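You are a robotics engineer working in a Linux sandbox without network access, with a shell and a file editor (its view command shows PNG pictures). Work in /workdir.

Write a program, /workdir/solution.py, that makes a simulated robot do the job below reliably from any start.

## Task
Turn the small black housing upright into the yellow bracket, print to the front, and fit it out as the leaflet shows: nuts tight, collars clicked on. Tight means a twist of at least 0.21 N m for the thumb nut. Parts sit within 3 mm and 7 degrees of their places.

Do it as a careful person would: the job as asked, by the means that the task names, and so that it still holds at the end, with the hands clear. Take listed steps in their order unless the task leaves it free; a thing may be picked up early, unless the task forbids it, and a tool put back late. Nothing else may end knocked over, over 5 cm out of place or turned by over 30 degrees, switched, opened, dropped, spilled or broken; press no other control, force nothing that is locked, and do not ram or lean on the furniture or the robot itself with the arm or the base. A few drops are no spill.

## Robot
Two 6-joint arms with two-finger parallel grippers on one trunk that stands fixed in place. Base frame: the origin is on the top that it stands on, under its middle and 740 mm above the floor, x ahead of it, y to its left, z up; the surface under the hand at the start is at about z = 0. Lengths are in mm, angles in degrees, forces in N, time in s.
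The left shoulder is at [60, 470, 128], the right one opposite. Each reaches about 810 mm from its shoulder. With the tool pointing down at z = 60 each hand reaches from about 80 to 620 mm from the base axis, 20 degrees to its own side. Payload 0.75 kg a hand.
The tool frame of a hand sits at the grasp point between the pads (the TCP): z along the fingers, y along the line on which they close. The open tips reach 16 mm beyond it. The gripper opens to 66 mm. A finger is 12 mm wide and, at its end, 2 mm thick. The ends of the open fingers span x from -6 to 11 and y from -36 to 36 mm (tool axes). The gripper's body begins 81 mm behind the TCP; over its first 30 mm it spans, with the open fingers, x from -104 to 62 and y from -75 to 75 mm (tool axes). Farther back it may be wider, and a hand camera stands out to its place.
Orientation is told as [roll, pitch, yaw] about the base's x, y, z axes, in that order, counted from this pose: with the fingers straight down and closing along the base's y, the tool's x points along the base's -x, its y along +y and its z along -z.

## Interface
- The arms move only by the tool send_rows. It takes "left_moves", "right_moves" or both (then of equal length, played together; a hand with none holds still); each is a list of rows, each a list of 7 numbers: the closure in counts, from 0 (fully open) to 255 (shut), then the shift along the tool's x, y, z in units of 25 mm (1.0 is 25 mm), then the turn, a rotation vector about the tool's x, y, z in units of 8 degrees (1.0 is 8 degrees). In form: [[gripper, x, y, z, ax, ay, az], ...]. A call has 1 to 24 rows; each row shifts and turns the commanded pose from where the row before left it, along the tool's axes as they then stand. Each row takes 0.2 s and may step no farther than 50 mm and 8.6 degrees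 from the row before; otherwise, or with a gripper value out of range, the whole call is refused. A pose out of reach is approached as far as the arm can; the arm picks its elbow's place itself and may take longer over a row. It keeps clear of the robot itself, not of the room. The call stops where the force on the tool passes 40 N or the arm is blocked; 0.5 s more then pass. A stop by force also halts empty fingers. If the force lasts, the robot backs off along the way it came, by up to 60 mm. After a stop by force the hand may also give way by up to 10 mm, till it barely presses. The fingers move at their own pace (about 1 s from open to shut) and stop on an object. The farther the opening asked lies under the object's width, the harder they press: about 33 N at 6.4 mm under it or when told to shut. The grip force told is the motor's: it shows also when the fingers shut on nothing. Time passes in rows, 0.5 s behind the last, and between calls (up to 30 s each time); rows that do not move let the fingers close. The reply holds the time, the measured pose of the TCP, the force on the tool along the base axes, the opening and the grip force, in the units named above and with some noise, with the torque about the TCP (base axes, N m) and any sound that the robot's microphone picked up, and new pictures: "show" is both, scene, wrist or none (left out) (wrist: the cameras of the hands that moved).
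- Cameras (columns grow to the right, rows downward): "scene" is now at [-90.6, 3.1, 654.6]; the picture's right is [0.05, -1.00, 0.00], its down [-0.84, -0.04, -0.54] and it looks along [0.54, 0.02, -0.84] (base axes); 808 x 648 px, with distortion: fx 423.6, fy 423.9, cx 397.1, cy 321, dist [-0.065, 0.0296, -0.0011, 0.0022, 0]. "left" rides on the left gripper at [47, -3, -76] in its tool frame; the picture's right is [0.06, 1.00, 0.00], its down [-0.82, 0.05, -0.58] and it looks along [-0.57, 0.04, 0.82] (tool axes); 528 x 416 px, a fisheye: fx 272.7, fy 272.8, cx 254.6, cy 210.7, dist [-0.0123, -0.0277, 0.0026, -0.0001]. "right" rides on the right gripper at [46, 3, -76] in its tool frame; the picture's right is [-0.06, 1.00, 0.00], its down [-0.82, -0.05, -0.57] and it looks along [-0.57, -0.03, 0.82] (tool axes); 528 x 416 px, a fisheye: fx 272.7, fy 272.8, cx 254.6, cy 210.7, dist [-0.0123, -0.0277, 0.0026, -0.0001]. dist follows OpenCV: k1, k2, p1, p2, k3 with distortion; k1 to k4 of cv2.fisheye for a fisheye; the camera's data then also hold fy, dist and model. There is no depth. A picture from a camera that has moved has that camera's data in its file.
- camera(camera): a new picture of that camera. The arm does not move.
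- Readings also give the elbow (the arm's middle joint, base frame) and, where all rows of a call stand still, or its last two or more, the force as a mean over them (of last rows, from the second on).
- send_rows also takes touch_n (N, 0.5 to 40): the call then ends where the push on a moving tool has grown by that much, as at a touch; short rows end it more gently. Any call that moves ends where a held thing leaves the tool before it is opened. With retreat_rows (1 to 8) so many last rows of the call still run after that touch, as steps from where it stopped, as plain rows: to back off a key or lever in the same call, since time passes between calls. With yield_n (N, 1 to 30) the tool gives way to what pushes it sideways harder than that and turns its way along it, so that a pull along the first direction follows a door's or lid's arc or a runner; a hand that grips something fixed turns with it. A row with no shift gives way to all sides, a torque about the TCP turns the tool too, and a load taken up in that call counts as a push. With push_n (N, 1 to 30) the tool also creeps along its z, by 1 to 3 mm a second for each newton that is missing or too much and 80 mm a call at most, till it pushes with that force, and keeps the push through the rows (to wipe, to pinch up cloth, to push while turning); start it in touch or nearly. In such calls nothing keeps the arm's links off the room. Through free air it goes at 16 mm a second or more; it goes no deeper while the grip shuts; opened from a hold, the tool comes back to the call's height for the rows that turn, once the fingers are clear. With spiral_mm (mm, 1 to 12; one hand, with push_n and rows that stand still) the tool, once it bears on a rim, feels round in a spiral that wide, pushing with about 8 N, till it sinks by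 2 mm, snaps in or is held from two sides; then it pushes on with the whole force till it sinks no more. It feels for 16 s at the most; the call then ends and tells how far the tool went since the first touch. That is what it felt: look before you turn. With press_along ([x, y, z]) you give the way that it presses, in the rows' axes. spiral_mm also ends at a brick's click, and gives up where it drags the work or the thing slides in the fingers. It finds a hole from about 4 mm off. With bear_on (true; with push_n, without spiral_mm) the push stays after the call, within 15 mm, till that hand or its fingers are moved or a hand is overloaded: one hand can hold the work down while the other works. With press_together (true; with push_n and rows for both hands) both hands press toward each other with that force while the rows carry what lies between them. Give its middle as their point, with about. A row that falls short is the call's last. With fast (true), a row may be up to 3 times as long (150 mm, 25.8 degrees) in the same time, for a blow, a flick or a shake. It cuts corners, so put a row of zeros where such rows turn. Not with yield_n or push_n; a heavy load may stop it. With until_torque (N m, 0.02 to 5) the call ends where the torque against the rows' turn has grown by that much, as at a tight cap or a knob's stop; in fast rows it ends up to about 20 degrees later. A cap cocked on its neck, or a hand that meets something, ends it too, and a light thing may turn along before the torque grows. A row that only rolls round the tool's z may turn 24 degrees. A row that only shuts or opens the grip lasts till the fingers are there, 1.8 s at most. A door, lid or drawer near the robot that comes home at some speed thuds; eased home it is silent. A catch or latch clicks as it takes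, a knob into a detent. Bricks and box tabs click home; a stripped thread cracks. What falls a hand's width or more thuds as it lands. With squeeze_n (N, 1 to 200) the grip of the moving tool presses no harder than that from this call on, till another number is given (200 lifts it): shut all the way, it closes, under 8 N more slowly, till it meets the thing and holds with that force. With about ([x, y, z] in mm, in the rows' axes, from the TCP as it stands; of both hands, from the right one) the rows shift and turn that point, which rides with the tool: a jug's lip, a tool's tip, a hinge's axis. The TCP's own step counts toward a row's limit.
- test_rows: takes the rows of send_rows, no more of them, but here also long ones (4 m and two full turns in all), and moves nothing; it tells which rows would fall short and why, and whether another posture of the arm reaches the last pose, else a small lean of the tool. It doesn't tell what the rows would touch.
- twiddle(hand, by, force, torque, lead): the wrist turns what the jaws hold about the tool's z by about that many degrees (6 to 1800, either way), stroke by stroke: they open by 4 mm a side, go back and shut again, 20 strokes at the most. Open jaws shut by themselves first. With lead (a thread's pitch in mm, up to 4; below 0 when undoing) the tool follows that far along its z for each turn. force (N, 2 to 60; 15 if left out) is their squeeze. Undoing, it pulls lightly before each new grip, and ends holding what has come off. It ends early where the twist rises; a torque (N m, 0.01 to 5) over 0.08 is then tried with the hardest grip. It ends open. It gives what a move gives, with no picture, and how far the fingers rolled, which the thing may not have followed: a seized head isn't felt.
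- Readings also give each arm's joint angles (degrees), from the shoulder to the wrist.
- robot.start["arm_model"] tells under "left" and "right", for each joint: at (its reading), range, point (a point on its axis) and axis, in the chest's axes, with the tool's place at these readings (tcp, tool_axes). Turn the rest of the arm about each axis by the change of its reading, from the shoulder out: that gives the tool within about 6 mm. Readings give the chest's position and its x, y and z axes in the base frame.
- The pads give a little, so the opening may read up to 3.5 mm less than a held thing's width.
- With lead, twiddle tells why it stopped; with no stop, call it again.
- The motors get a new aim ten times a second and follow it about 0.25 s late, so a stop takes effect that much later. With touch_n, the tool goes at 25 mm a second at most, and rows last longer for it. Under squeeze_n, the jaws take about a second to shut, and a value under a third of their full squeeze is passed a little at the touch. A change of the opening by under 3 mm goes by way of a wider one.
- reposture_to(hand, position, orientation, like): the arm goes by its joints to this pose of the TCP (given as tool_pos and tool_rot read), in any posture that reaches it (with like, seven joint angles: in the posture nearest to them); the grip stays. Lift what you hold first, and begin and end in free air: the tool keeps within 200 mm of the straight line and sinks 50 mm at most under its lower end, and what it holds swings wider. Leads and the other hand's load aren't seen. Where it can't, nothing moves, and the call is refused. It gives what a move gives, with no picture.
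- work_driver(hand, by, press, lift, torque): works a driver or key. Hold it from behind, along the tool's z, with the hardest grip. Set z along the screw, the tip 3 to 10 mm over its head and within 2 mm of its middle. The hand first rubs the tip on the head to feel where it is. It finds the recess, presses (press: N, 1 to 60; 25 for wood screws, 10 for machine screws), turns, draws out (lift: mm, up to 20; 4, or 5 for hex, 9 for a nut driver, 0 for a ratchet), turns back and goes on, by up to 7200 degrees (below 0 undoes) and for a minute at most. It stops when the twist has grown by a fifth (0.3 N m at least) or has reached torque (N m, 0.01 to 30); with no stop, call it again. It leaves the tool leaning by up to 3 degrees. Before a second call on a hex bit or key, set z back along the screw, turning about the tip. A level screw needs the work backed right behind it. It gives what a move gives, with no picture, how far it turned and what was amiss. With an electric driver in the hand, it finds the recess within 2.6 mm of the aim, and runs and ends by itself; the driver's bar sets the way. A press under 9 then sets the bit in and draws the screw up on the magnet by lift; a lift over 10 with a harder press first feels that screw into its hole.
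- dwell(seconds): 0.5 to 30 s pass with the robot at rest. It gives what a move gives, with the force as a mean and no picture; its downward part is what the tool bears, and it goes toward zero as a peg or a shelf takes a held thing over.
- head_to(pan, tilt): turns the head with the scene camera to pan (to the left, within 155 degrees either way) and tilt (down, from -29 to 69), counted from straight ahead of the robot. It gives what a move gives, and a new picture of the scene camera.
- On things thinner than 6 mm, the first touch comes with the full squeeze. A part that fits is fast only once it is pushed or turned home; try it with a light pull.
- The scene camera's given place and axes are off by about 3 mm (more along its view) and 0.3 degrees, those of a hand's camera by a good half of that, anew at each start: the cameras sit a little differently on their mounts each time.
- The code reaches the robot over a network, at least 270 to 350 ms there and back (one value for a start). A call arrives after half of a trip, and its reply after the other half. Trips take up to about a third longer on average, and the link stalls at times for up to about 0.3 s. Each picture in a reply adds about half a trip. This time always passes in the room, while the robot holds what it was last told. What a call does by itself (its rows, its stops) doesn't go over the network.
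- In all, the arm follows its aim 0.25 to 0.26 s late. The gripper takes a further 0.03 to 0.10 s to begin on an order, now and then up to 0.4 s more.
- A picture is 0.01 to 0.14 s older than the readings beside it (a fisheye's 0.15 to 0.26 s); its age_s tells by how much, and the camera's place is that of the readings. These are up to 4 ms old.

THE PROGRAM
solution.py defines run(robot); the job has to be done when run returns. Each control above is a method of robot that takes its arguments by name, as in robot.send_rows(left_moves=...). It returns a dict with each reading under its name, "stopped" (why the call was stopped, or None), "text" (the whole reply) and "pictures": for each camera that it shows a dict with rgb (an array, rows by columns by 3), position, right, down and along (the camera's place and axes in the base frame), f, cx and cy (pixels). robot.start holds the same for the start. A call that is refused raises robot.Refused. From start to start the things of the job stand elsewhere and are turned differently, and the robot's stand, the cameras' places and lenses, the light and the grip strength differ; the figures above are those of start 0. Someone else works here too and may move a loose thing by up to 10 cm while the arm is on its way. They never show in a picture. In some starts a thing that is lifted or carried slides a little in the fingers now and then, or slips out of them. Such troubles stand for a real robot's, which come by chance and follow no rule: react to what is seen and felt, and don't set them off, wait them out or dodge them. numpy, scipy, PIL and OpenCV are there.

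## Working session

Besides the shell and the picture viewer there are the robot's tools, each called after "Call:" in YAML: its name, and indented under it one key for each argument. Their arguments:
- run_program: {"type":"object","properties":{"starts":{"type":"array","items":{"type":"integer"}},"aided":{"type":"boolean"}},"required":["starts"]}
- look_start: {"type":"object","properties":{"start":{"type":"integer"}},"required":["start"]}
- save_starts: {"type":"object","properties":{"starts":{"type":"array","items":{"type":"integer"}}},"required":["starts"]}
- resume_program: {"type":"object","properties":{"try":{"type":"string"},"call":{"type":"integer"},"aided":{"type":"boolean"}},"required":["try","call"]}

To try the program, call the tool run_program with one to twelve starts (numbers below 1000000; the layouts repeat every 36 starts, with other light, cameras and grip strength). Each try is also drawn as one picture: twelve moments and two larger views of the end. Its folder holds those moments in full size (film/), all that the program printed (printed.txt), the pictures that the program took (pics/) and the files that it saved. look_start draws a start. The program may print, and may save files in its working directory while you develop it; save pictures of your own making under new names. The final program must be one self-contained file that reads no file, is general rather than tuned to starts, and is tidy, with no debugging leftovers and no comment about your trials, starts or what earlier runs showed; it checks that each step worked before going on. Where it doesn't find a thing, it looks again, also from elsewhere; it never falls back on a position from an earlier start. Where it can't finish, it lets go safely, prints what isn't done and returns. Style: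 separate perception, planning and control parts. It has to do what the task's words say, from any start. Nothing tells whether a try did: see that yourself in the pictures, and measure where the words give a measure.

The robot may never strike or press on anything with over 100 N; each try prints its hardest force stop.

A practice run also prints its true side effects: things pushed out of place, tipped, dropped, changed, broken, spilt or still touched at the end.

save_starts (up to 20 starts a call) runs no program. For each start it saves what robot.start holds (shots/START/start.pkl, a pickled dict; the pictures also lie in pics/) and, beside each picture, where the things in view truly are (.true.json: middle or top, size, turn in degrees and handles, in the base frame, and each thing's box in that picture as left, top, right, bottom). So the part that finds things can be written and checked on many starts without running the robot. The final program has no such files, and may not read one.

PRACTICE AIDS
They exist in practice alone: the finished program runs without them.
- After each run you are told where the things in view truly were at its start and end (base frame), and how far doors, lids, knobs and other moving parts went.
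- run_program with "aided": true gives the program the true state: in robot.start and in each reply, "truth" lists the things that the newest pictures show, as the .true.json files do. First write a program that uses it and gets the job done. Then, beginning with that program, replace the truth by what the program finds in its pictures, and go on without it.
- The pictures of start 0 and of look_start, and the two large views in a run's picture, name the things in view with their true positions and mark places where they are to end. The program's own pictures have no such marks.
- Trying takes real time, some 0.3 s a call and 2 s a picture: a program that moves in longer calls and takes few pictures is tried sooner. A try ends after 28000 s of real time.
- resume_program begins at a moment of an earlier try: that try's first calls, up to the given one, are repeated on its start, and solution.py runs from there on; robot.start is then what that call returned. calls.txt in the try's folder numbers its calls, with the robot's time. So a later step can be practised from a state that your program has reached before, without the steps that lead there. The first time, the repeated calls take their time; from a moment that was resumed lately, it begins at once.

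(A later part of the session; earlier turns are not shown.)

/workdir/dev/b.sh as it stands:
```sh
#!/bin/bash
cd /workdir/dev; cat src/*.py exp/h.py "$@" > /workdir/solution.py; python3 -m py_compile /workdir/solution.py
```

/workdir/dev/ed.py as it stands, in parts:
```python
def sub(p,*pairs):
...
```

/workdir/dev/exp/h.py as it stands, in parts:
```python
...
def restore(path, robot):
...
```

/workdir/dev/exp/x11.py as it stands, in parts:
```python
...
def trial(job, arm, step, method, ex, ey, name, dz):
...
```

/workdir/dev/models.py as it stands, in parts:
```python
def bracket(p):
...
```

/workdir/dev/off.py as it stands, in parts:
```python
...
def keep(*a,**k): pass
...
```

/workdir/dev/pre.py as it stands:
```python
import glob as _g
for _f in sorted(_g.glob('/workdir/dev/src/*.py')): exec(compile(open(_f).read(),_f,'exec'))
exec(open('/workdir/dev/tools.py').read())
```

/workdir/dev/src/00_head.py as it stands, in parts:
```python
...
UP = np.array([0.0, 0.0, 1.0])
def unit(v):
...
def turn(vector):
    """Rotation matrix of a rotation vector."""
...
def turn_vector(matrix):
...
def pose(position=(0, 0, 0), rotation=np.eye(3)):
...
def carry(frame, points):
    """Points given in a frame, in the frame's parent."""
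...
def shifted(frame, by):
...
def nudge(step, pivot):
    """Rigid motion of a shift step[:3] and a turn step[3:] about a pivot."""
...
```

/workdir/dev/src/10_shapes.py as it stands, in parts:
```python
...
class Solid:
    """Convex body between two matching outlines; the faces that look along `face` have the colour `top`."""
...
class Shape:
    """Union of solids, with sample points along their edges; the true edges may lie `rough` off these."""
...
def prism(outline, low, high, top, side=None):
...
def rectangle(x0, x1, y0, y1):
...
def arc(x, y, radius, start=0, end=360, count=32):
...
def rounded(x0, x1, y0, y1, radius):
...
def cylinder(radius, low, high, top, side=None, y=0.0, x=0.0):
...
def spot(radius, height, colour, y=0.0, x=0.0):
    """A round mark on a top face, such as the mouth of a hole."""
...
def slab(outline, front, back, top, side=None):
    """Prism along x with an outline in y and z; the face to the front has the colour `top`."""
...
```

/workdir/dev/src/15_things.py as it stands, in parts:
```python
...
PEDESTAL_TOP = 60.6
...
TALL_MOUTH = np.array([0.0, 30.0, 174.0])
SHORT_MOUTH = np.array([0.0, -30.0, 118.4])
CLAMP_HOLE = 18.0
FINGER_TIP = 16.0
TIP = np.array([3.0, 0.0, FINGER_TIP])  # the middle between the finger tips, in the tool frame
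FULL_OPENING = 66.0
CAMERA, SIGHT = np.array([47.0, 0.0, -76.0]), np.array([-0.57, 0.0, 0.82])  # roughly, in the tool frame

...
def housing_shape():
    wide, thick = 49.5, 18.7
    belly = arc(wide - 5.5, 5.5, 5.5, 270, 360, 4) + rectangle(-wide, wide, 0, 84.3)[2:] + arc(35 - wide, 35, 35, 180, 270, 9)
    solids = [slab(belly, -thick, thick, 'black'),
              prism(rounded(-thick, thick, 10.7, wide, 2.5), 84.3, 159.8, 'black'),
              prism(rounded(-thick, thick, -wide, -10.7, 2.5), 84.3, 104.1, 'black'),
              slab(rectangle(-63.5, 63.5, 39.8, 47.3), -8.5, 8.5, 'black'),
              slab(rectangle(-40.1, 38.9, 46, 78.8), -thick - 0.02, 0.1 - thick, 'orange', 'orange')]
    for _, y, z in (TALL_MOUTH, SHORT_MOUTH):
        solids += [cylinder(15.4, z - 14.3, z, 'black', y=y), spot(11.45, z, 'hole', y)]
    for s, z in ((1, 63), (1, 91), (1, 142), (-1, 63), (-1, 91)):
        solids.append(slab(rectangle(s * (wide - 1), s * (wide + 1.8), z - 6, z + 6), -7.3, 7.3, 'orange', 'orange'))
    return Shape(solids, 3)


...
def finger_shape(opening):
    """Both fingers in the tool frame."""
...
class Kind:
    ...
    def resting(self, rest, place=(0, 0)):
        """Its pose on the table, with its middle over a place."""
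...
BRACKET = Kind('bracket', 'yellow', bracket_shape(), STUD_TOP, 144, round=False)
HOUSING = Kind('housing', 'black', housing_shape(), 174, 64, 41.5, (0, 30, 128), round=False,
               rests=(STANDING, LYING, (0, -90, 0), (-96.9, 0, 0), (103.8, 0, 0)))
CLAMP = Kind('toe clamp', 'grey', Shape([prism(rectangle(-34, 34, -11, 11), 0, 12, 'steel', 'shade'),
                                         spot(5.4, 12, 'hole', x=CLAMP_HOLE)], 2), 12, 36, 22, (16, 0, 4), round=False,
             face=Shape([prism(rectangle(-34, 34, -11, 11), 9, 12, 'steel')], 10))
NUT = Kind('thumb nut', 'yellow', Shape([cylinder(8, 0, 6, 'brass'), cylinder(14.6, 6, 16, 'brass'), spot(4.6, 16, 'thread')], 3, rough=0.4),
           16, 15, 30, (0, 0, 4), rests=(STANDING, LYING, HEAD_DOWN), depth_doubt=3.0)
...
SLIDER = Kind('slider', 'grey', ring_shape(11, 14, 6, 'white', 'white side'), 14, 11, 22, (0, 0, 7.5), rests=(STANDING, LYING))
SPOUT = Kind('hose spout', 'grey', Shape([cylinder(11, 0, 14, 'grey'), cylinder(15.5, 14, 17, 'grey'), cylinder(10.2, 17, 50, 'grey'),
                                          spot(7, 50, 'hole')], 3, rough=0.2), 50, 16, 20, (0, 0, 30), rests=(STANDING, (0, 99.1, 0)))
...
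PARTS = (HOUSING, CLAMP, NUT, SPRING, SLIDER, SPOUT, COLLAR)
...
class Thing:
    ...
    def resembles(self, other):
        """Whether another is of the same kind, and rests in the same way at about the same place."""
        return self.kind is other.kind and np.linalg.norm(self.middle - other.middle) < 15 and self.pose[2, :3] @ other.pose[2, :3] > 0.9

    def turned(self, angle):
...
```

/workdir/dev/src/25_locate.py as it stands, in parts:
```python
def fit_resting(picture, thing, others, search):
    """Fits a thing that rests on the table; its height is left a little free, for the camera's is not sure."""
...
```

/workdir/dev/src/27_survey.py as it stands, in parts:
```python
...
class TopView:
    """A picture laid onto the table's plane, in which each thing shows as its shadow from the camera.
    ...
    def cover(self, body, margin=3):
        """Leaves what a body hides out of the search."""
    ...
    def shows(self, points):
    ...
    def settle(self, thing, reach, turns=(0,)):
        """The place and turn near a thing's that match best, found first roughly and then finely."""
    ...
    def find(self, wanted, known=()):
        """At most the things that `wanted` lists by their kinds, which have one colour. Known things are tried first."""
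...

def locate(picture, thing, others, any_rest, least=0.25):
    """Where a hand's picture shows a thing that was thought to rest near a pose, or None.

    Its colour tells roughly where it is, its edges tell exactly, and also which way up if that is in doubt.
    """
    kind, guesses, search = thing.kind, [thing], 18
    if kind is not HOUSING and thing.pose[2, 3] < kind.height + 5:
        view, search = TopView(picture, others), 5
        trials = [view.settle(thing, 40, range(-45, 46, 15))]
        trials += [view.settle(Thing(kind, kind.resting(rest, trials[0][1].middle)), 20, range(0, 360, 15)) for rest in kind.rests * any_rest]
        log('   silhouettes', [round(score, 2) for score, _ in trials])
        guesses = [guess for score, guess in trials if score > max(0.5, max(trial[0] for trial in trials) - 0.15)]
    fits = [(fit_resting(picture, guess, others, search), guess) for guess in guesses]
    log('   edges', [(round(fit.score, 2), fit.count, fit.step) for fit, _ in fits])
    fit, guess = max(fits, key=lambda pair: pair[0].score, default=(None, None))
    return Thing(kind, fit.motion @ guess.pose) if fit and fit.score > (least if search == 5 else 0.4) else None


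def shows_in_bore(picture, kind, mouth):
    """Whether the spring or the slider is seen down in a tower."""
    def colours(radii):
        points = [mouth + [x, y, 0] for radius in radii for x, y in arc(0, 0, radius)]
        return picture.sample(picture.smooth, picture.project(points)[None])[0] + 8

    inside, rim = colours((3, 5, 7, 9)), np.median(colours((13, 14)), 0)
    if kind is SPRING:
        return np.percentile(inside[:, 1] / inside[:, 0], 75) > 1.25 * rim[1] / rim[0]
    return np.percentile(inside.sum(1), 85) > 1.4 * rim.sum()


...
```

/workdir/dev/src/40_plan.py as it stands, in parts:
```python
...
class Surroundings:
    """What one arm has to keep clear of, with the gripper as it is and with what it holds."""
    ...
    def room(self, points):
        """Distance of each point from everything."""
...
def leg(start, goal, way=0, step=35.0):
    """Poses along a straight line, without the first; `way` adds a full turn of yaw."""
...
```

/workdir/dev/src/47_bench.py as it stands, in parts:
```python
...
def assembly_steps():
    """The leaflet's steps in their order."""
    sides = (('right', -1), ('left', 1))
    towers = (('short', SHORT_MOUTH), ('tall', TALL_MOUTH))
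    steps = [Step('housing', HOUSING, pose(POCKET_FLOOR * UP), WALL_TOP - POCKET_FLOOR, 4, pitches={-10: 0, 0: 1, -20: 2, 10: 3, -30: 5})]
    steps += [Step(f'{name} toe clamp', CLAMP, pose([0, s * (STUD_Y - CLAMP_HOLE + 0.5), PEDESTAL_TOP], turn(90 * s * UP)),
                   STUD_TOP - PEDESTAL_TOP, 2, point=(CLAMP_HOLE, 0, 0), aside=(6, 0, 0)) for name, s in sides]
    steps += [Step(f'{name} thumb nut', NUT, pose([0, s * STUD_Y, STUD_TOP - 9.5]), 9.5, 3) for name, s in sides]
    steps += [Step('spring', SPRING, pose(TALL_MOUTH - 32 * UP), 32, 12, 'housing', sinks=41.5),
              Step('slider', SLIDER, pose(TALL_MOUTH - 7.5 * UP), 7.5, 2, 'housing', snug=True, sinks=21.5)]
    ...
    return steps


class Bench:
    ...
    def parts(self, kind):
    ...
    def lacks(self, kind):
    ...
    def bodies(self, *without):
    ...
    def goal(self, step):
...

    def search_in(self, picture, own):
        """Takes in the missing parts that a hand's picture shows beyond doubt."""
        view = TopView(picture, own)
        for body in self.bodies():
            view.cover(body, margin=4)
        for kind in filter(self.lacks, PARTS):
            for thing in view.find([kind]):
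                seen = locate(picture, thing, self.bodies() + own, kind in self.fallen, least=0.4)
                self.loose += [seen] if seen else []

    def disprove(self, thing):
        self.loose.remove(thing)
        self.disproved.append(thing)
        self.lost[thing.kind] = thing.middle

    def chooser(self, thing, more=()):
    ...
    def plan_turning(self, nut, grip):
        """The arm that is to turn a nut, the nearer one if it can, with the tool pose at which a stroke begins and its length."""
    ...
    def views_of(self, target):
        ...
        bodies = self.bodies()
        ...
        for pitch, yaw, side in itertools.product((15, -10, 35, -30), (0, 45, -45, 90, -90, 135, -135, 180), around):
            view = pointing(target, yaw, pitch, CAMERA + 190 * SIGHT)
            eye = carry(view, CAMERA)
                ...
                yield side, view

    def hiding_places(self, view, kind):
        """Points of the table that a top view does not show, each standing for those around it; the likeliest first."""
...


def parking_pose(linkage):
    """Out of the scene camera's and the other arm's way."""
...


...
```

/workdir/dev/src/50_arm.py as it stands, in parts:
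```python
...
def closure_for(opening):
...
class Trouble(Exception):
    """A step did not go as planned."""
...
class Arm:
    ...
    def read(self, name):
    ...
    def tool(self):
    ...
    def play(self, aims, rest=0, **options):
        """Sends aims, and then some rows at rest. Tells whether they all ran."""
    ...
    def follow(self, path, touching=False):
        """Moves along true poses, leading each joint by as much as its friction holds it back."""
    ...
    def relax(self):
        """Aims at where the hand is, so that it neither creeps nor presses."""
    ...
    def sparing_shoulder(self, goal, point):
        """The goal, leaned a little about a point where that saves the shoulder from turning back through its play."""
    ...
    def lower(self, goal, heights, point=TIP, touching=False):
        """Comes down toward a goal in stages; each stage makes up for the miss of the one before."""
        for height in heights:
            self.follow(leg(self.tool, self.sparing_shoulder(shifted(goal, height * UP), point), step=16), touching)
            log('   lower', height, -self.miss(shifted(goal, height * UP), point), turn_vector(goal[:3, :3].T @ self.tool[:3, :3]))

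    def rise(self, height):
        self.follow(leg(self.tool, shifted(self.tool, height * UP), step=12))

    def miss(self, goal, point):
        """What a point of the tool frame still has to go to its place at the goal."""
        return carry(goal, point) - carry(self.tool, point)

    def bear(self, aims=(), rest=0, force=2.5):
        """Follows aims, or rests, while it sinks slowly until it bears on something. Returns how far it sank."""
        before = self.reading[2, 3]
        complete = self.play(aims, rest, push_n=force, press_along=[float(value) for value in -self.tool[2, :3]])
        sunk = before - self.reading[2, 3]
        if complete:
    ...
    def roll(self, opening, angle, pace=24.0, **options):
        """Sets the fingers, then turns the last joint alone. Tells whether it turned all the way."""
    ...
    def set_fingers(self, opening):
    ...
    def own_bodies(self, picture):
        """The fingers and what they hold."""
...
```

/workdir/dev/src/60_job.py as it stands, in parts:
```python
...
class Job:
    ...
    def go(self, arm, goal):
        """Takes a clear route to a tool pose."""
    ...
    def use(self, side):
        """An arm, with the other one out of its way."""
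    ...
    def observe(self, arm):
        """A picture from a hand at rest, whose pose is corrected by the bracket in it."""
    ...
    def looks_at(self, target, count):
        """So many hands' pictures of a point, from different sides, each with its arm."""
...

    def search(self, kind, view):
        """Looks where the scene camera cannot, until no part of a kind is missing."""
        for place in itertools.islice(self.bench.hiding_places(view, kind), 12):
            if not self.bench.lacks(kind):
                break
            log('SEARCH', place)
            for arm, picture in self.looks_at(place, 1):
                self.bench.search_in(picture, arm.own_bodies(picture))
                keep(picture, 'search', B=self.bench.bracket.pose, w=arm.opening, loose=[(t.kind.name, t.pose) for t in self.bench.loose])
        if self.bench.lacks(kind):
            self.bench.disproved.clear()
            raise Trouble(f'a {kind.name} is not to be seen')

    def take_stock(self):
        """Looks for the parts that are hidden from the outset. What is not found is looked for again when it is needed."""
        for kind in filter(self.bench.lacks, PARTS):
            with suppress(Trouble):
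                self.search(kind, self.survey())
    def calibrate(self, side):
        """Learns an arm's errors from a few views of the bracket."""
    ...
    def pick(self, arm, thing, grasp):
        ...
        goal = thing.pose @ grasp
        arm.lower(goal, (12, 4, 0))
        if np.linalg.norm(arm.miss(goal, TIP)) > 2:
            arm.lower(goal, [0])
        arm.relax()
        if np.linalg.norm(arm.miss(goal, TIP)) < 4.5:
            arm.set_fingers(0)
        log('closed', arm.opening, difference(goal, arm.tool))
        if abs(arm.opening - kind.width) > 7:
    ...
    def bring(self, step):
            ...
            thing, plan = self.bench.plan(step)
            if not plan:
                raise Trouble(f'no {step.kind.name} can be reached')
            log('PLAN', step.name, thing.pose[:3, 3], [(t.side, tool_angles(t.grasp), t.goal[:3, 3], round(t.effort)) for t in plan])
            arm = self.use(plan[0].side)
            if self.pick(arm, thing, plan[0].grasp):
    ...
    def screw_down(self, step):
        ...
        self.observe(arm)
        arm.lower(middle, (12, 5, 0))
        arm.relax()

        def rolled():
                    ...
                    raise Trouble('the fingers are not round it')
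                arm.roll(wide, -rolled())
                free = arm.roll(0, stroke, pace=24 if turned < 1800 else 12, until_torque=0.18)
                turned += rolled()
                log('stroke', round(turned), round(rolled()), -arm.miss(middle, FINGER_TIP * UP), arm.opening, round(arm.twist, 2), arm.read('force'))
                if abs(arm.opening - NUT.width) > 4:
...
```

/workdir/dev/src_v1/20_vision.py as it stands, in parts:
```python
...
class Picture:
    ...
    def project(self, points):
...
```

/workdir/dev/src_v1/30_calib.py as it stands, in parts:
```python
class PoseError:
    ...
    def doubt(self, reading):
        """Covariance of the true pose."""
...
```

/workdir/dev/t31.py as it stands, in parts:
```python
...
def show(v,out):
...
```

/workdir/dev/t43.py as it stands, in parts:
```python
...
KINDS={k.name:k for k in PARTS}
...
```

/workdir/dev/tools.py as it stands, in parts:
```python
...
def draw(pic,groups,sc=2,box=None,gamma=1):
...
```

View /workdir/dev/v.jpg

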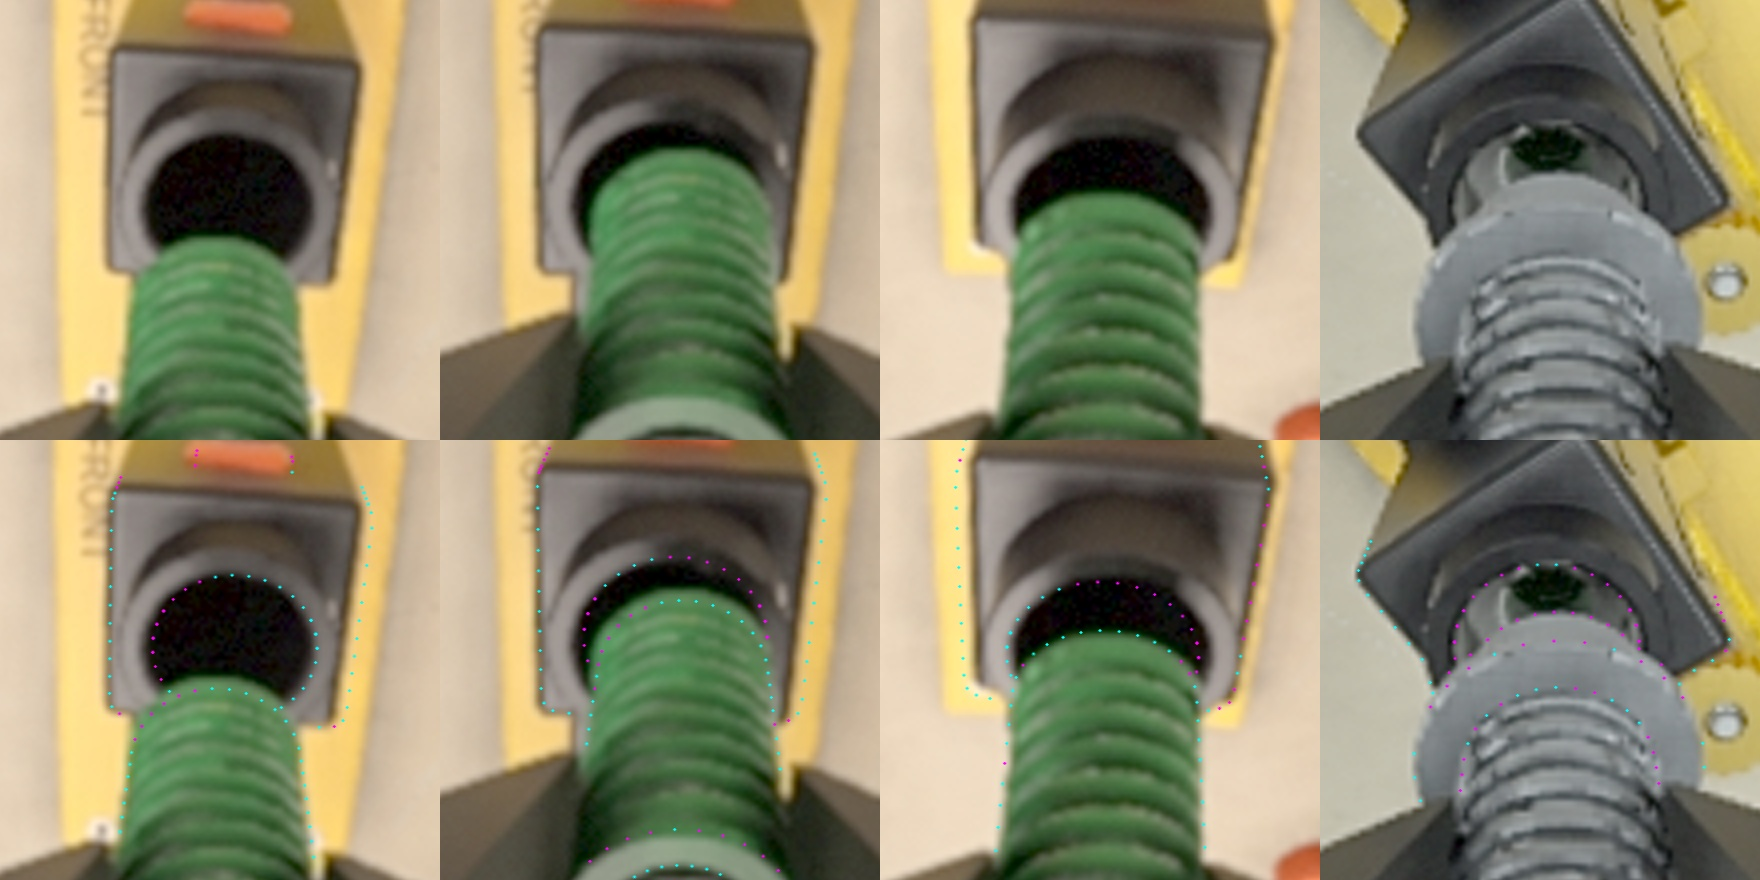

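```bash
cd /workdir/dev; cat > t45.py <<'E'
exec(open('t43.py').read().split("if __name__")[0])
def log(*a): pass
def make(P,v=None):
    wide,thick=49.5,P['thick']
    belly = arc(wide - 5.5, 5.5, 5.5, 270, 360, 4) + rectangle(-wide, wide, 0, 84.3)[2:] + arc(35 - wide, 35, 35, 180, 270, 9)
    solids=[slab(belly,-thick,thick,'black')]
    for y,top in ((30,P['top1']),(-30,P['top2'])):
        solids.append(Solid([(a,b,84.3) for a,b in rounded(-P['lx'],P['lx'],y-P['ly'],y+P['ly'],2.5)],[(a,b,top) for a,b in rounded(-P['ux'],P['ux'],y-P['uy'],y+P['uy'],2.5)],'black'))
    solids+=[slab(rectangle(-63.5, 63.5, 39.8, 47.3), -8.5, 8.5, 'black'),slab(rectangle(-40.1, 38.9, 46, 78.8), -thick - 0.02, 0.1 - thick, 'orange', 'orange')]
    for y,z in ((30,P['m1']),(-30,P['m2'])):
        solids+=[cylinder(P['neck'],z-16,z,'black',y=y),spot(P['hole'],z,'hole',y)]
    for s, z in ((1, 63), (1, 91), (1, 142), (-1, 63), (-1, 91)):
        solids.append(slab(rectangle(s * (wide - 1), s * (wide + 1.8), z - 6, z + 6), -7.3, 7.3, 'orange', 'orange'))
    S=Shape.__new__(Shape); S.solids=solids; S.rough=0
    pts=[];tg=[]
    global COUNTS
    edges=[e for s in solids for e in s.edges]
    if COUNTS is None: COUNTS=[max(1,round(np.linalg.norm(b-a)/2.5)) if np.linalg.norm(b-a)>.3 else 0 for a,b in edges]
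    for (a,b),c in zip(edges,COUNTS):
        if c: pts.append(a+np.outer((np.arange(c)+.5)/c,b-a)); tg.append(np.tile(unit(b-a),(c,1)))
    S.points,S.tangents=np.vstack(pts),np.vstack(tg); return S
COUNTS=None
views=[]
for f in sorted(glob.glob('/workdir/runs/02[0145]*/k*.pkl')):
    if not any(t in f for t in('load','after','tight')): continue
    p=KP(f)
    if not hasattr(p,'kind') or not hasattr(p,'B') or not hasattr(p,'w'): continue
    if p.kind=='housing' and 'after' not in f or p.kind in('collar',): continue
    H=p.B@pose(12*UP)
    if not p.shows(p.project(carry(H,TALL_MOUTH)),30) or p.pose[2,3]<200: continue
    oth=[(finger_shape(p.w),p.tool),(BRACKET.shape,p.B)]+([(KINDS[p.kind].shape,p.thing)] if p.kind!='housing' else [])+[(KINDS[k].shape,F) for k,F in getattr(p,'fitted',[]) if k!='housing']
    if not hasattr(p,'fitted') and p.kind=='hose spout': oth.append((SPOUT.shape,H@pose(SHORT_MOUTH-14*UP)))
    views.append(dict(pic=p,frame=H,others=oth,pivot=carry(H,[0,0,100]),spread=[1,1,.6,.4,.4,.4]))
print(len(views)); views=views[::max(1,len(views)//60)]
P=dict(thick=18.7,top1=159.8,top2=104.1,lx=18.7,ly=19.4,ux=18.2,uy=19.,m1=174,m2=118.4,neck=15.4,hole=11.45)
P=calibrate(make,P,list(P),views,rounds=(4,3,2.5,2),psig=1.5)
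print(np.round([v.get('score',0) for v in views],2)); print(np.mean([v['step'] for v in views],0),np.std([v['step'] for v in views],0))
ims=[]
for v in views[2::max(1,len(views)//10)][:10]:
    p=v['pic']; F=nudge(v['step'],v['pivot'])@v['frame']; c=p.project(carry(F,TALL_MOUTH-15*UP)).round(); c=np.clip(c,[64,64],[460,350])
    ims.append(draw(p,[([(make(P),F)],v['others'])],sc=3,box=(c[0]-64,c[1]-64,c[0]+64,c[1]+64),gamma=.55))
cv2.imwrite('v.jpg',np.vstack([np.hstack(ims[:5]),np.hstack(ims[5:10])]))
E
time python3 t45.py
```

```text
117
{'thick': 18.82, 'top1': 159.19, 'top2': 104.32, 'lx': 19.11, 'ly': 21.76, 'ux': 18.38, 'uy': 19.76, 'm1': 174.19, 'm2': 118.98, 'neck': 15.23, 'hole': 12.31}
sd {'thick': 0.04, 'top1': 0.11, 'top2': 0.15, 'lx': 0.08, 'ly': 0.1, 'ux': 0.03, 'uy': 0.03, 'm1': 0.1, 'm2': 0.12, 'neck': 0.04, 'hole': 0.02}
[0.65 0.62 0.61 0.45 0.39 0.42 0.46 0.33 0.33 0.42 0.43 0.33 0.44 0.58 0.59 0.63 0.54 0.55 0.43 0.57 0.52 0.49 0.36 0.53 0.43 0.43 0.4  0.53 0.8  0.85 0.65 0.92 0.61
 0.78 0.61 0.67 0.59 0.46 0.43 0.43 0.53 0.59 0.63 0.75 0.7  0.45 0.54 0.5  0.51 0.72 0.73 0.25 0.77 0.61 0.45 0.59 0.34 0.56 0.45 0.38 0.27 0.49 0.41 0.44 0.52 0.56
 0.57 0.81 0.64 0.59 0.62 0.4  0.83 0.33 0.37 0.3  0.45 0.29 0.49 0.41 0.3  0.47 0.47 0.34 0.5  0.55 0.61 0.52 0.55 0.55 0.59 0.58 0.78 0.62 0.65 0.71 0.7  0.64 0.67
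 0.53 0.52 0.49 0.54 0.58 0.61 0.57 0.64 0.43 0.44 0.55 0.57 0.62 0.58 0.56 0.46 0.55 0.63]
[ 0.16 -0.04  0.01  0.01 -0.08 -0.05] [0.61 0.53 0.23 0.14 0.2  0.18]
real	0m36.840s
user	0m34.217s
sys	0m2.194s
```

View /workdir/dev/v.jpg

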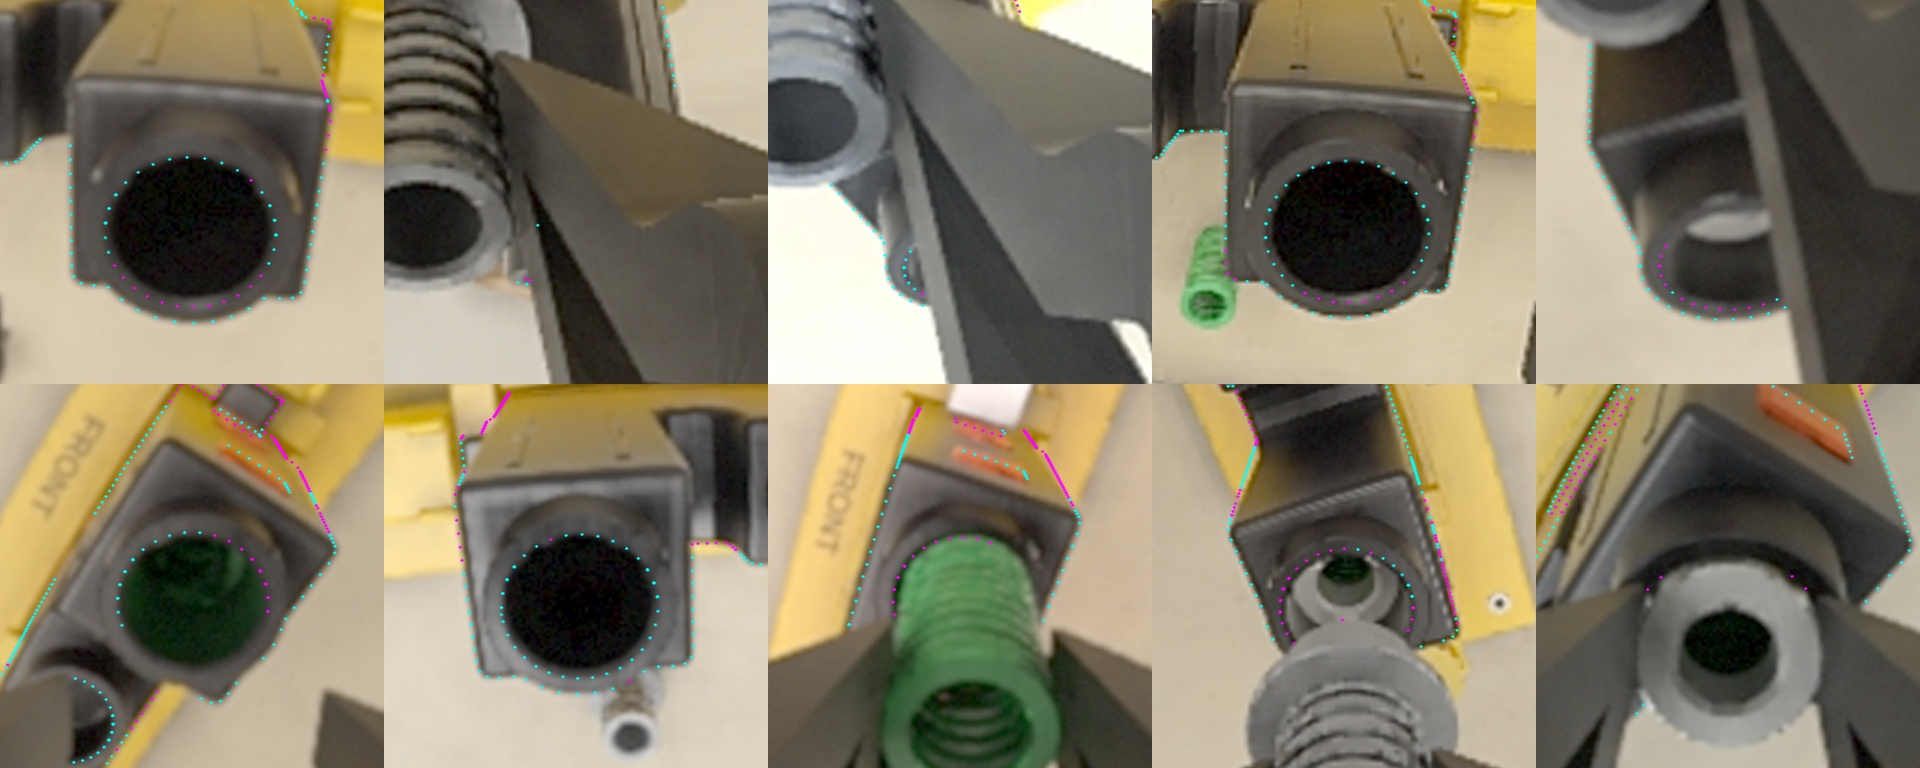

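```bash
cd /workdir/dev; python3 - <<'E'
from ed import sub
sub('src/15_things.py',"""              prism(rounded(-thick, thick, 10.7, wide, 2.5), 84.3, 159.8, 'black'),
              prism(rounded(-thick, thick, -wide, -10.7, 2.5), 84.3, 104.1, 'black'),
""","",
"""        solids += [cylinder(15.4, z - 14.3, z, 'black', y=y), spot(11.45, z, 'hole', y)]
""","""        solids += [prism(rounded(-18.4, 18.4, y - 19.7, y + 19.7, 2.5), 84.3, z - 14.7, 'black'),
                   cylinder(15.25, z - 14.7, z, 'black', y=y), spot(12.25, z, 'hole', y)]
""","np.array([0.0, -30.0, 118.4])","np.array([0.0, -30.0, 118.8])",
"""        return self.kind is other.kind and np.linalg.norm(self.middle - other.middle) < 15 and self.pose[2, :3] @ other.pose[2, :3] > 0.9
""","""        return self.kind is other.kind and np.linalg.norm(self.middle - other.middle) < 15
""","Whether another is of the same kind, and rests in the same way at about the same place.","Whether another is of the same kind and at about the same place.",
"CAMERA, SIGHT = np.array([47.0, 0.0, -76.0]), np.array([-0.57, 0.0, 0.82])  # roughly, in the tool frame",
"CAMERA = np.array([47.0, 0.0, -76.0])  # roughly, in the tool frame\nSIGHT = np.array([-0.38, 0.0, 0.92])   # a line of sight from there that passes well clear of the fingers")

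s=open('src/27_survey.py').read()
a=s.index('def locate('); b=s.index('def shows_in_bore')
s=s[:a]+'''def silhouettes(picture, thing, others, rests):
    """The poses near a thing's, resting as it does or in the other ways, that suit a patch of its colour about equally well."""
    kind, view = thing.kind, TopView(picture, others)
    trials = [view.settle(thing, 40, range(-45, 46, 15))]
    trials += [view.settle(Thing(kind, kind.resting(rest, trials[0][1].middle)), 20, range(0, 360, 15)) for rest in rests]
    log('   silhouettes', [round(score, 2) for score, _ in trials])
    return [guess for score, guess in trials if score > max(0.5, max(trial[0] for trial in trials) - 0.15)]


def by_edges(picture, guesses, others, search, least):
    """The guess at a resting thing whose edges a picture shows best, fitted to them; None if no score is over `least`."""
    fits = [(fit_resting(picture, guess, others, search), guess) for guess in guesses]
    log('   edges', [(round(fit.score, 2), fit.count, fit.step) for fit, _ in fits])
    fit, guess = max(fits, key=lambda pair: pair[0].score, default=(None, None))
    return Thing(guess.kind, fit.motion @ guess.pose) if fit and fit.score > least else None


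def locate(picture, thing, others, any_rest):
    """Where a hand's picture shows a thing that was thought to rest near a pose, or None.

    Its colour tells roughly where it is, its edges tell exactly, and also which way up if that is in doubt.
    Where the light tints it like the table, the edges have to do alone.
    """
    rests = thing.kind.rests
    if thing.kind is HOUSING:
        return by_edges(picture, [thing], others, 18, 0.4)
    return (by_edges(picture, silhouettes(picture, thing, others, rests * any_rest), others, 5, 0.25)
            or by_edges(picture, [thing], others, 24, 0.42)
            or by_edges(picture, silhouettes(picture, thing, others, rests), others, 5, 0.42))


'''+s[b:]
open('src/27_survey.py','w').write(s)

s=open('src/47_bench.py').read()
a=s.index('    def search_in'); b=s.index('    def disprove')
s=s[:a]+'''    def search_in(self, picture, own):
        """Takes in the missing parts that a hand's picture shows beyond doubt. Returns the top view of what it shows well."""
        view = TopView(picture, own)
        inner = cv2.erode(view.free, np.ones((27, 27)))
        for body in self.bodies():
            view.cover(body, margin=4)
        for kind in filter(self.lacks, PARTS):
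            for thing in view.find([kind]):
                others = self.bodies() + own
                seen = by_edges(picture, silhouettes(picture, thing, others, kind.rests * (kind in self.fallen)), others, 5, 0.35)
                self.loose += [seen] if seen else []
        view.free *= inner
        return view

'''+s[b:]
a=s.index('    def hiding_places'); b=s.index('def parking_pose')
s=s[:a]+'''    def hiding_places(self, view):
        """Points of the table that a top view does not show."""
        grid = np.array([(x, y, 10.0) for x in range(-120, 640, 20) for y in range(-540, 541, 20)])
        return grid[~view.shows(grid) & (Surroundings(None, self.bodies(), 0).room(grid) > 12)]

    def likeliest(self, places, kind):
        """Where to look first for a missing part: amid many hiding places, and near where it was lost."""
        crowd = (np.linalg.norm(places[:, None] - places, axis=2) < 70).sum(1)
        return places[np.argmax(np.minimum(crowd, 20) - 0.05 * np.linalg.norm(places - self.lost.get(kind, self.bracket.middle), axis=1))]


'''+s[b:]
s=s.replace("CAMERA + 190 * SIGHT","CAMERA + 200 * SIGHT").replace("32, 12, 'housing', sinks=41.5)","32, 12, 'housing', snug=True, sinks=41.5)")
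open('src/47_bench.py','w').write(s)

s=open('src/60_job.py').read()
a=s.index('    def search('); b=s.index('    def take_stock')
s=s[:a]+'''    def search(self, kind, view):
        """Looks with the hands where a part was lost and where the scene camera cannot, until none of a kind is missing."""
        bench, looks = self.bench, 0
        places = bench.hiding_places(view)
        place = bench.lost[kind] * [1, 1, 0] + 10 * UP if kind in bench.lost else None
        while bench.lacks(kind) and len(places) and looks < 12:
            place, radius = bench.likeliest(places, kind) if looks or place is None else place, 80
            log('SEARCH', place, len(places))
            for arm, picture in self.looks_at(place, 1):
                places, radius = places[~bench.search_in(picture, arm.own_bodies(picture)).shows(places)], 30
                keep(picture, 'search', B=bench.bracket.pose, w=arm.opening, loose=[(t.kind.name, t.pose) for t in bench.loose])
            places, looks = places[np.linalg.norm(places - place, axis=1) > radius], looks + (1 if radius == 30 else 0.2)
        if bench.lacks(kind):
            bench.disproved.clear()
            raise Trouble(f'a {kind.name} is not to be seen')

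'''+s[b:]
open('src/60_job.py','w').write(s)
sub('src/60_job.py',"""        arm.lower(goal, (12, 4, 0))
        if np.linalg.norm(arm.miss(goal, TIP)) > 2:
            arm.lower(goal, [0])
        arm.relax()
        if np.linalg.norm(arm.miss(goal, TIP)) < 4.5:
            arm.set_fingers(0)
""","""        if arm.come_down(goal):
            arm.set_fingers(0)
""","""            if not plan:
                raise Trouble""","""            if not plan:
                for thing in self.bench.parts(step.kind):
                    self.bench.disprove(thing)  # a closer look may show that it rests otherwise
                raise Trouble""",
"""        arm.lower(middle, (12, 5, 0))
        arm.relax()
""","""        arm.come_down(middle, FINGER_TIP * UP)
""","""                arm.roll(wide, -rolled())
                free =""","""                arm.roll(wide, -rolled())
                if (climbed := -arm.miss(middle, FINGER_TIP * UP)[2]) > 1.8:
                    arm.lower(arm.tool, [0.3 - climbed])
                free =""")
sub('src/50_arm.py',"""        for height in heights:
            self.follow(leg(self.tool, self.sparing_shoulder(shifted(goal, height * UP), point), step=16), touching)
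            log('   lower', height, -self.miss(shifted(goal, height * UP), point), turn_vector(goal[:3, :3].T @ self.tool[:3, :3]))
""","""        for height in heights:
            self.follow(leg(self.tool, self.sparing_shoulder(shifted(goal, height * UP), point), step=16), touching)
            log('   lower', height, -self.miss(shifted(goal, height * UP), point), turn_vector(goal[:3, :3].T @ self.tool[:3, :3]))

    def come_down(self, goal, point=TIP):
        \"\"\"Brings the open fingers down around something, anew if they overshoot. Tells whether they are near enough.\"\"\"
        for _ in range(3):
            self.lower(goal, (12, 4), point)
            for _ in range(2):
                if np.linalg.norm(self.miss(goal, point)) > 1.8 and self.miss(goal, point)[2] < 1.5:
                    self.lower(goal, [0], point)
            if np.linalg.norm(self.miss(goal, point)) < 3 or self.miss(goal, point)[2] < -4:
                break
        self.relax()
        return np.linalg.norm(self.miss(goal, point) - 1.5 * UP) < 5.5
""")
E
cat > t46.py <<'E'
exec(open('t43.py').read().split("if __name__")[0])
def log(*a): print(*a)
p=KP('/workdir/runs/025_start75/k0428_measure.pkl')
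oth=[(finger_shape(p.w),p.tool),(BRACKET.shape,p.B),(HOUSING.shape,p.B@pose(12*UP))]
for d in ([0,0],[5,5],[-8,0],[0,-10],[30,30],[-40,0]):
    r=locate(p,Thing(SLIDER,shifted(p.prior,[*d,0])),oth,False); print(d,r and r.middle)
E
python3 t46.py; python3 t44.py 025_start73 412t 416t 470t 474t 499t 503t 567t 571t 532s 536s 025_start74 407t 411t 444t 448t 519t 523t 483s 487s | cut -c1-60
```

```text
   silhouettes [0.41]
   edges []
   edges [(0.68, 63, array([-8.59,  3.62,  0.18,  0.01, -0.01,  0.  ]))]
[0, 0] [181.36 -74.74   7.18]
   silhouettes [0.41]
   edges []
   edges [(0.68, 63, array([-13.58,  -1.37,   0.19,   0.01,  -0.01,   0.  ]))]
[5, 5] [181.37 -74.73   7.19]
   silhouettes [0.4]
   edges []
   edges [(0.68, 63, array([-0.61,  3.63,  0.14,  0.01, -0.01,  0.  ]))]
[-8, 0] [181.34 -74.73   7.14]
   silhouettes [0.41]
   edges []
   edges [(0.68, 63, array([-8.6 , 13.61,  0.15,  0.01, -0.01,  0.  ]))]
[0, -10] [181.35 -74.76   7.15]
   silhouettes [0.41]
   edges []
   edges [(0.08, 49, array([-1.21, -0.28, -0.01,  0.  ,  0.  ,  0.  ]))]
   silhouettes [0.41, 0.41, 0.43]
   edges []
[30, 30] None
   silhouettes [0.4]
   edges []
   edges [(0.11, 70, array([14.66,  5.09, -0.31,  0.  ,  0.  , -0.  ]))]
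   silhouettes [0.4, 0.4, 0.43]
   edges []
[-40, 0] None
412t 0.48 76 [ 0.63  1.5  -0.09  0.   -0.01 -0.03] [-0.43 -0
416t 0.58 69 [ 1.71  2.21  0.03  0.   -0.01 -0.16] [-0.43 -0
470t 0.52 78 [ 0.81  1.03 -0.21  0.01 -0.01 -0.31] [-0.43 -0
474t 0.44 61 [ 0.98  0.82 -0.05 -0.01 -0.01 -0.18] [-0.43 -0
499t 0.72 69 [ 0.86  1.12 -0.1   0.   -0.   -0.05] [-0.43 -0
503t 0.67 43 [ 1.07  0.4  -0.07  0.   -0.01 -0.03] [-0.43 -0
567t 0.62 44 [0.21 0.01 0.04 0.   0.   0.1 ] [-0.43 -0.64 12
571t 0.57 47 [ 0.03  0.18  0.09  0.   -0.    0.15] [-0.43 -0
532s 0.67 18 [-0.13  1.02 -0.03  0.    0.   -0.06] [-0.43 -0
536s 0.7 30 [-0.06  1.09 -0.04  0.    0.   -0.01] [-0.43 -0.
407t 0.73 22 [ 0.26  1.25 -0.01  0.   -0.   -0.05] [-0.36  0
411t 0.61 25 [ 0.07  0.92  0.02  0.   -0.    0.05] [-0.36  0
444t 0.65 39 [ 0.74  0.19  0.12  0.   -0.    0.17] [-0.36  0
448t 0.72 37 [ 0.64  0.41  0.14  0.01 -0.01  0.09] [-0.36  0
519t 0.48 53 [-0.98 -0.84  0.06  0.   -0.01  0.09] [-0.36  0
523t 0.54 41 [-1.   -0.89  0.03 -0.   -0.01  0.07] [-0.36  0
483s 0.6 43 [-0.07 -0.79  0.01  0.    0.   -0.08] [-0.36  0.
487s 0.91 43 [ 0.95 -1.2   0.05 -0.   -0.01  0.19] [-0.36  0
```

```bash
cd /workdir/dev; cat > exp/x15.py <<'E'
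def experiment(robot):
    job = restore('/workdir/runs/025_start74/cp_fit_spring.pkl', robot); bench = job.bench
    for name in ('left thumb nut', 'right thumb nut'):
        step = next(s for s in bench.steps if s.name == name); nut = bench.fitted[name]
        grip = bench.goal(step)[:3, 3] * [1, 1, 0] + (PEDESTAL_TOP + CLAMP.height + 8) * UP
        side, start, stroke = bench.plan_turning(nut, grip)
        arm, middle, wide = job.use(side), start @ pose(rotation=turn(stroke / 2 * UP)), NUT.width + 10
        arm.closure = closure_for(wide + 2)
        job.go(arm, shifted(middle, 36 * UP)); job.observe(arm)
        arm.come_down(middle, FINGER_TIP * UP)
        rolled = lambda: turn_vector(start[:3, :3].T @ arm.tool[:3, :3])[2]
        arm.roll(wide, stroke / 2 - 2); arm.set_fingers(0)
        for way, n in ((-1, 22), (1, 32), (-1, 22)):
            out = []
            for k in range(n):
                arm.play([arm.aim @ pose(rotation=turn(way * 3 * UP))], rest=2)
                out.append(f'{rolled():.1f}:{arm.twist:.2f}')
            log(name, way, *out, arm.read('force'))
            arm.relax()
            if way < 0:
                arm.roll(wide, -30); arm.set_fingers(0)
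        arm.roll(wide, stroke / 2 - rolled()); arm.rise(35)
E
./b.sh exp/x15.py
```

```text
(no output)
```

Call:
resume_program:
  try: "025_start74"
  call: 393

```text
start 74: the program ran to its end; ended at 988 s after 97 calls; force stops 7, the hardest at 62 N; side effects: guide shell is still touched; picture: runs/026_start74/film.png
truly, at the start (base frame, mm): small black housing middle [366.0, 197.0, 19.0], turned -104.0 degrees; green spring middle [367.0, 346.0, 23.0], turned -147.0 degrees; white slider middle [414.0, 321.0, 7.0], turned -152.0 degrees; toe clamp middle [465.0, -112.0, 6.0], turned 115.0 degrees; grey hose spout middle [377.0, -326.0, 25.0], turned 126.0 degrees; toe clamp middle [436.0, -18.0, 6.0], turned -142.0 degrees; grey hose spout middle [60.0, -116.0, 25.0], turned -38.0 degrees; thumb nut middle [147.0, -377.0, 8.0], turned -175.0 degrees; orange collar middle [464.0, -354.0, 10.0], turned -89.0 degrees; thumb nut middle [243.0, -347.0, 8.0], turned 145.0 degrees; orange collar middle [351.0, -403.0, 10.0], turned -104.0 degrees; leaflet middle [658.0, 23.0, 133.0], turned -88.0 degrees
truly, at the end (base frame, mm): small black housing middle [303.0, -53.0, 100.0], turned -90.0 degrees; green spring middle [367.0, 346.0, 23.0], turned -147.0 degrees; white slider middle [414.0, 321.0, 7.0], turned -152.0 degrees; toe clamp middle [305.0, -138.0, 66.0], turned -90.0 degrees; grey hose spout middle [377.0, -326.0, 25.0], turned 126.0 degrees; toe clamp middle [304.0, 37.0, 69.0], turned 89.0 degrees; grey hose spout middle [60.0, -116.0, 25.0], turned -38.0 degrees; thumb nut middle [147.0, -377.0, 8.0], turned -175.0 degrees; orange collar middle [464.0, -354.0, 10.0], turned -89.0 degrees; thumb nut middle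 [305.0, -155.0, 80.0], turned 140.0 degrees; orange collar middle [351.0, -403.0, 10.0], turned -104.0 degrees; leaflet middle [658.0, 23.0, 133.0], turned -88.0 degrees
 arm was stopped on its way' if path else 'there is no clear route')
<run_path>.Trouble: the arm was stopped on its way
```

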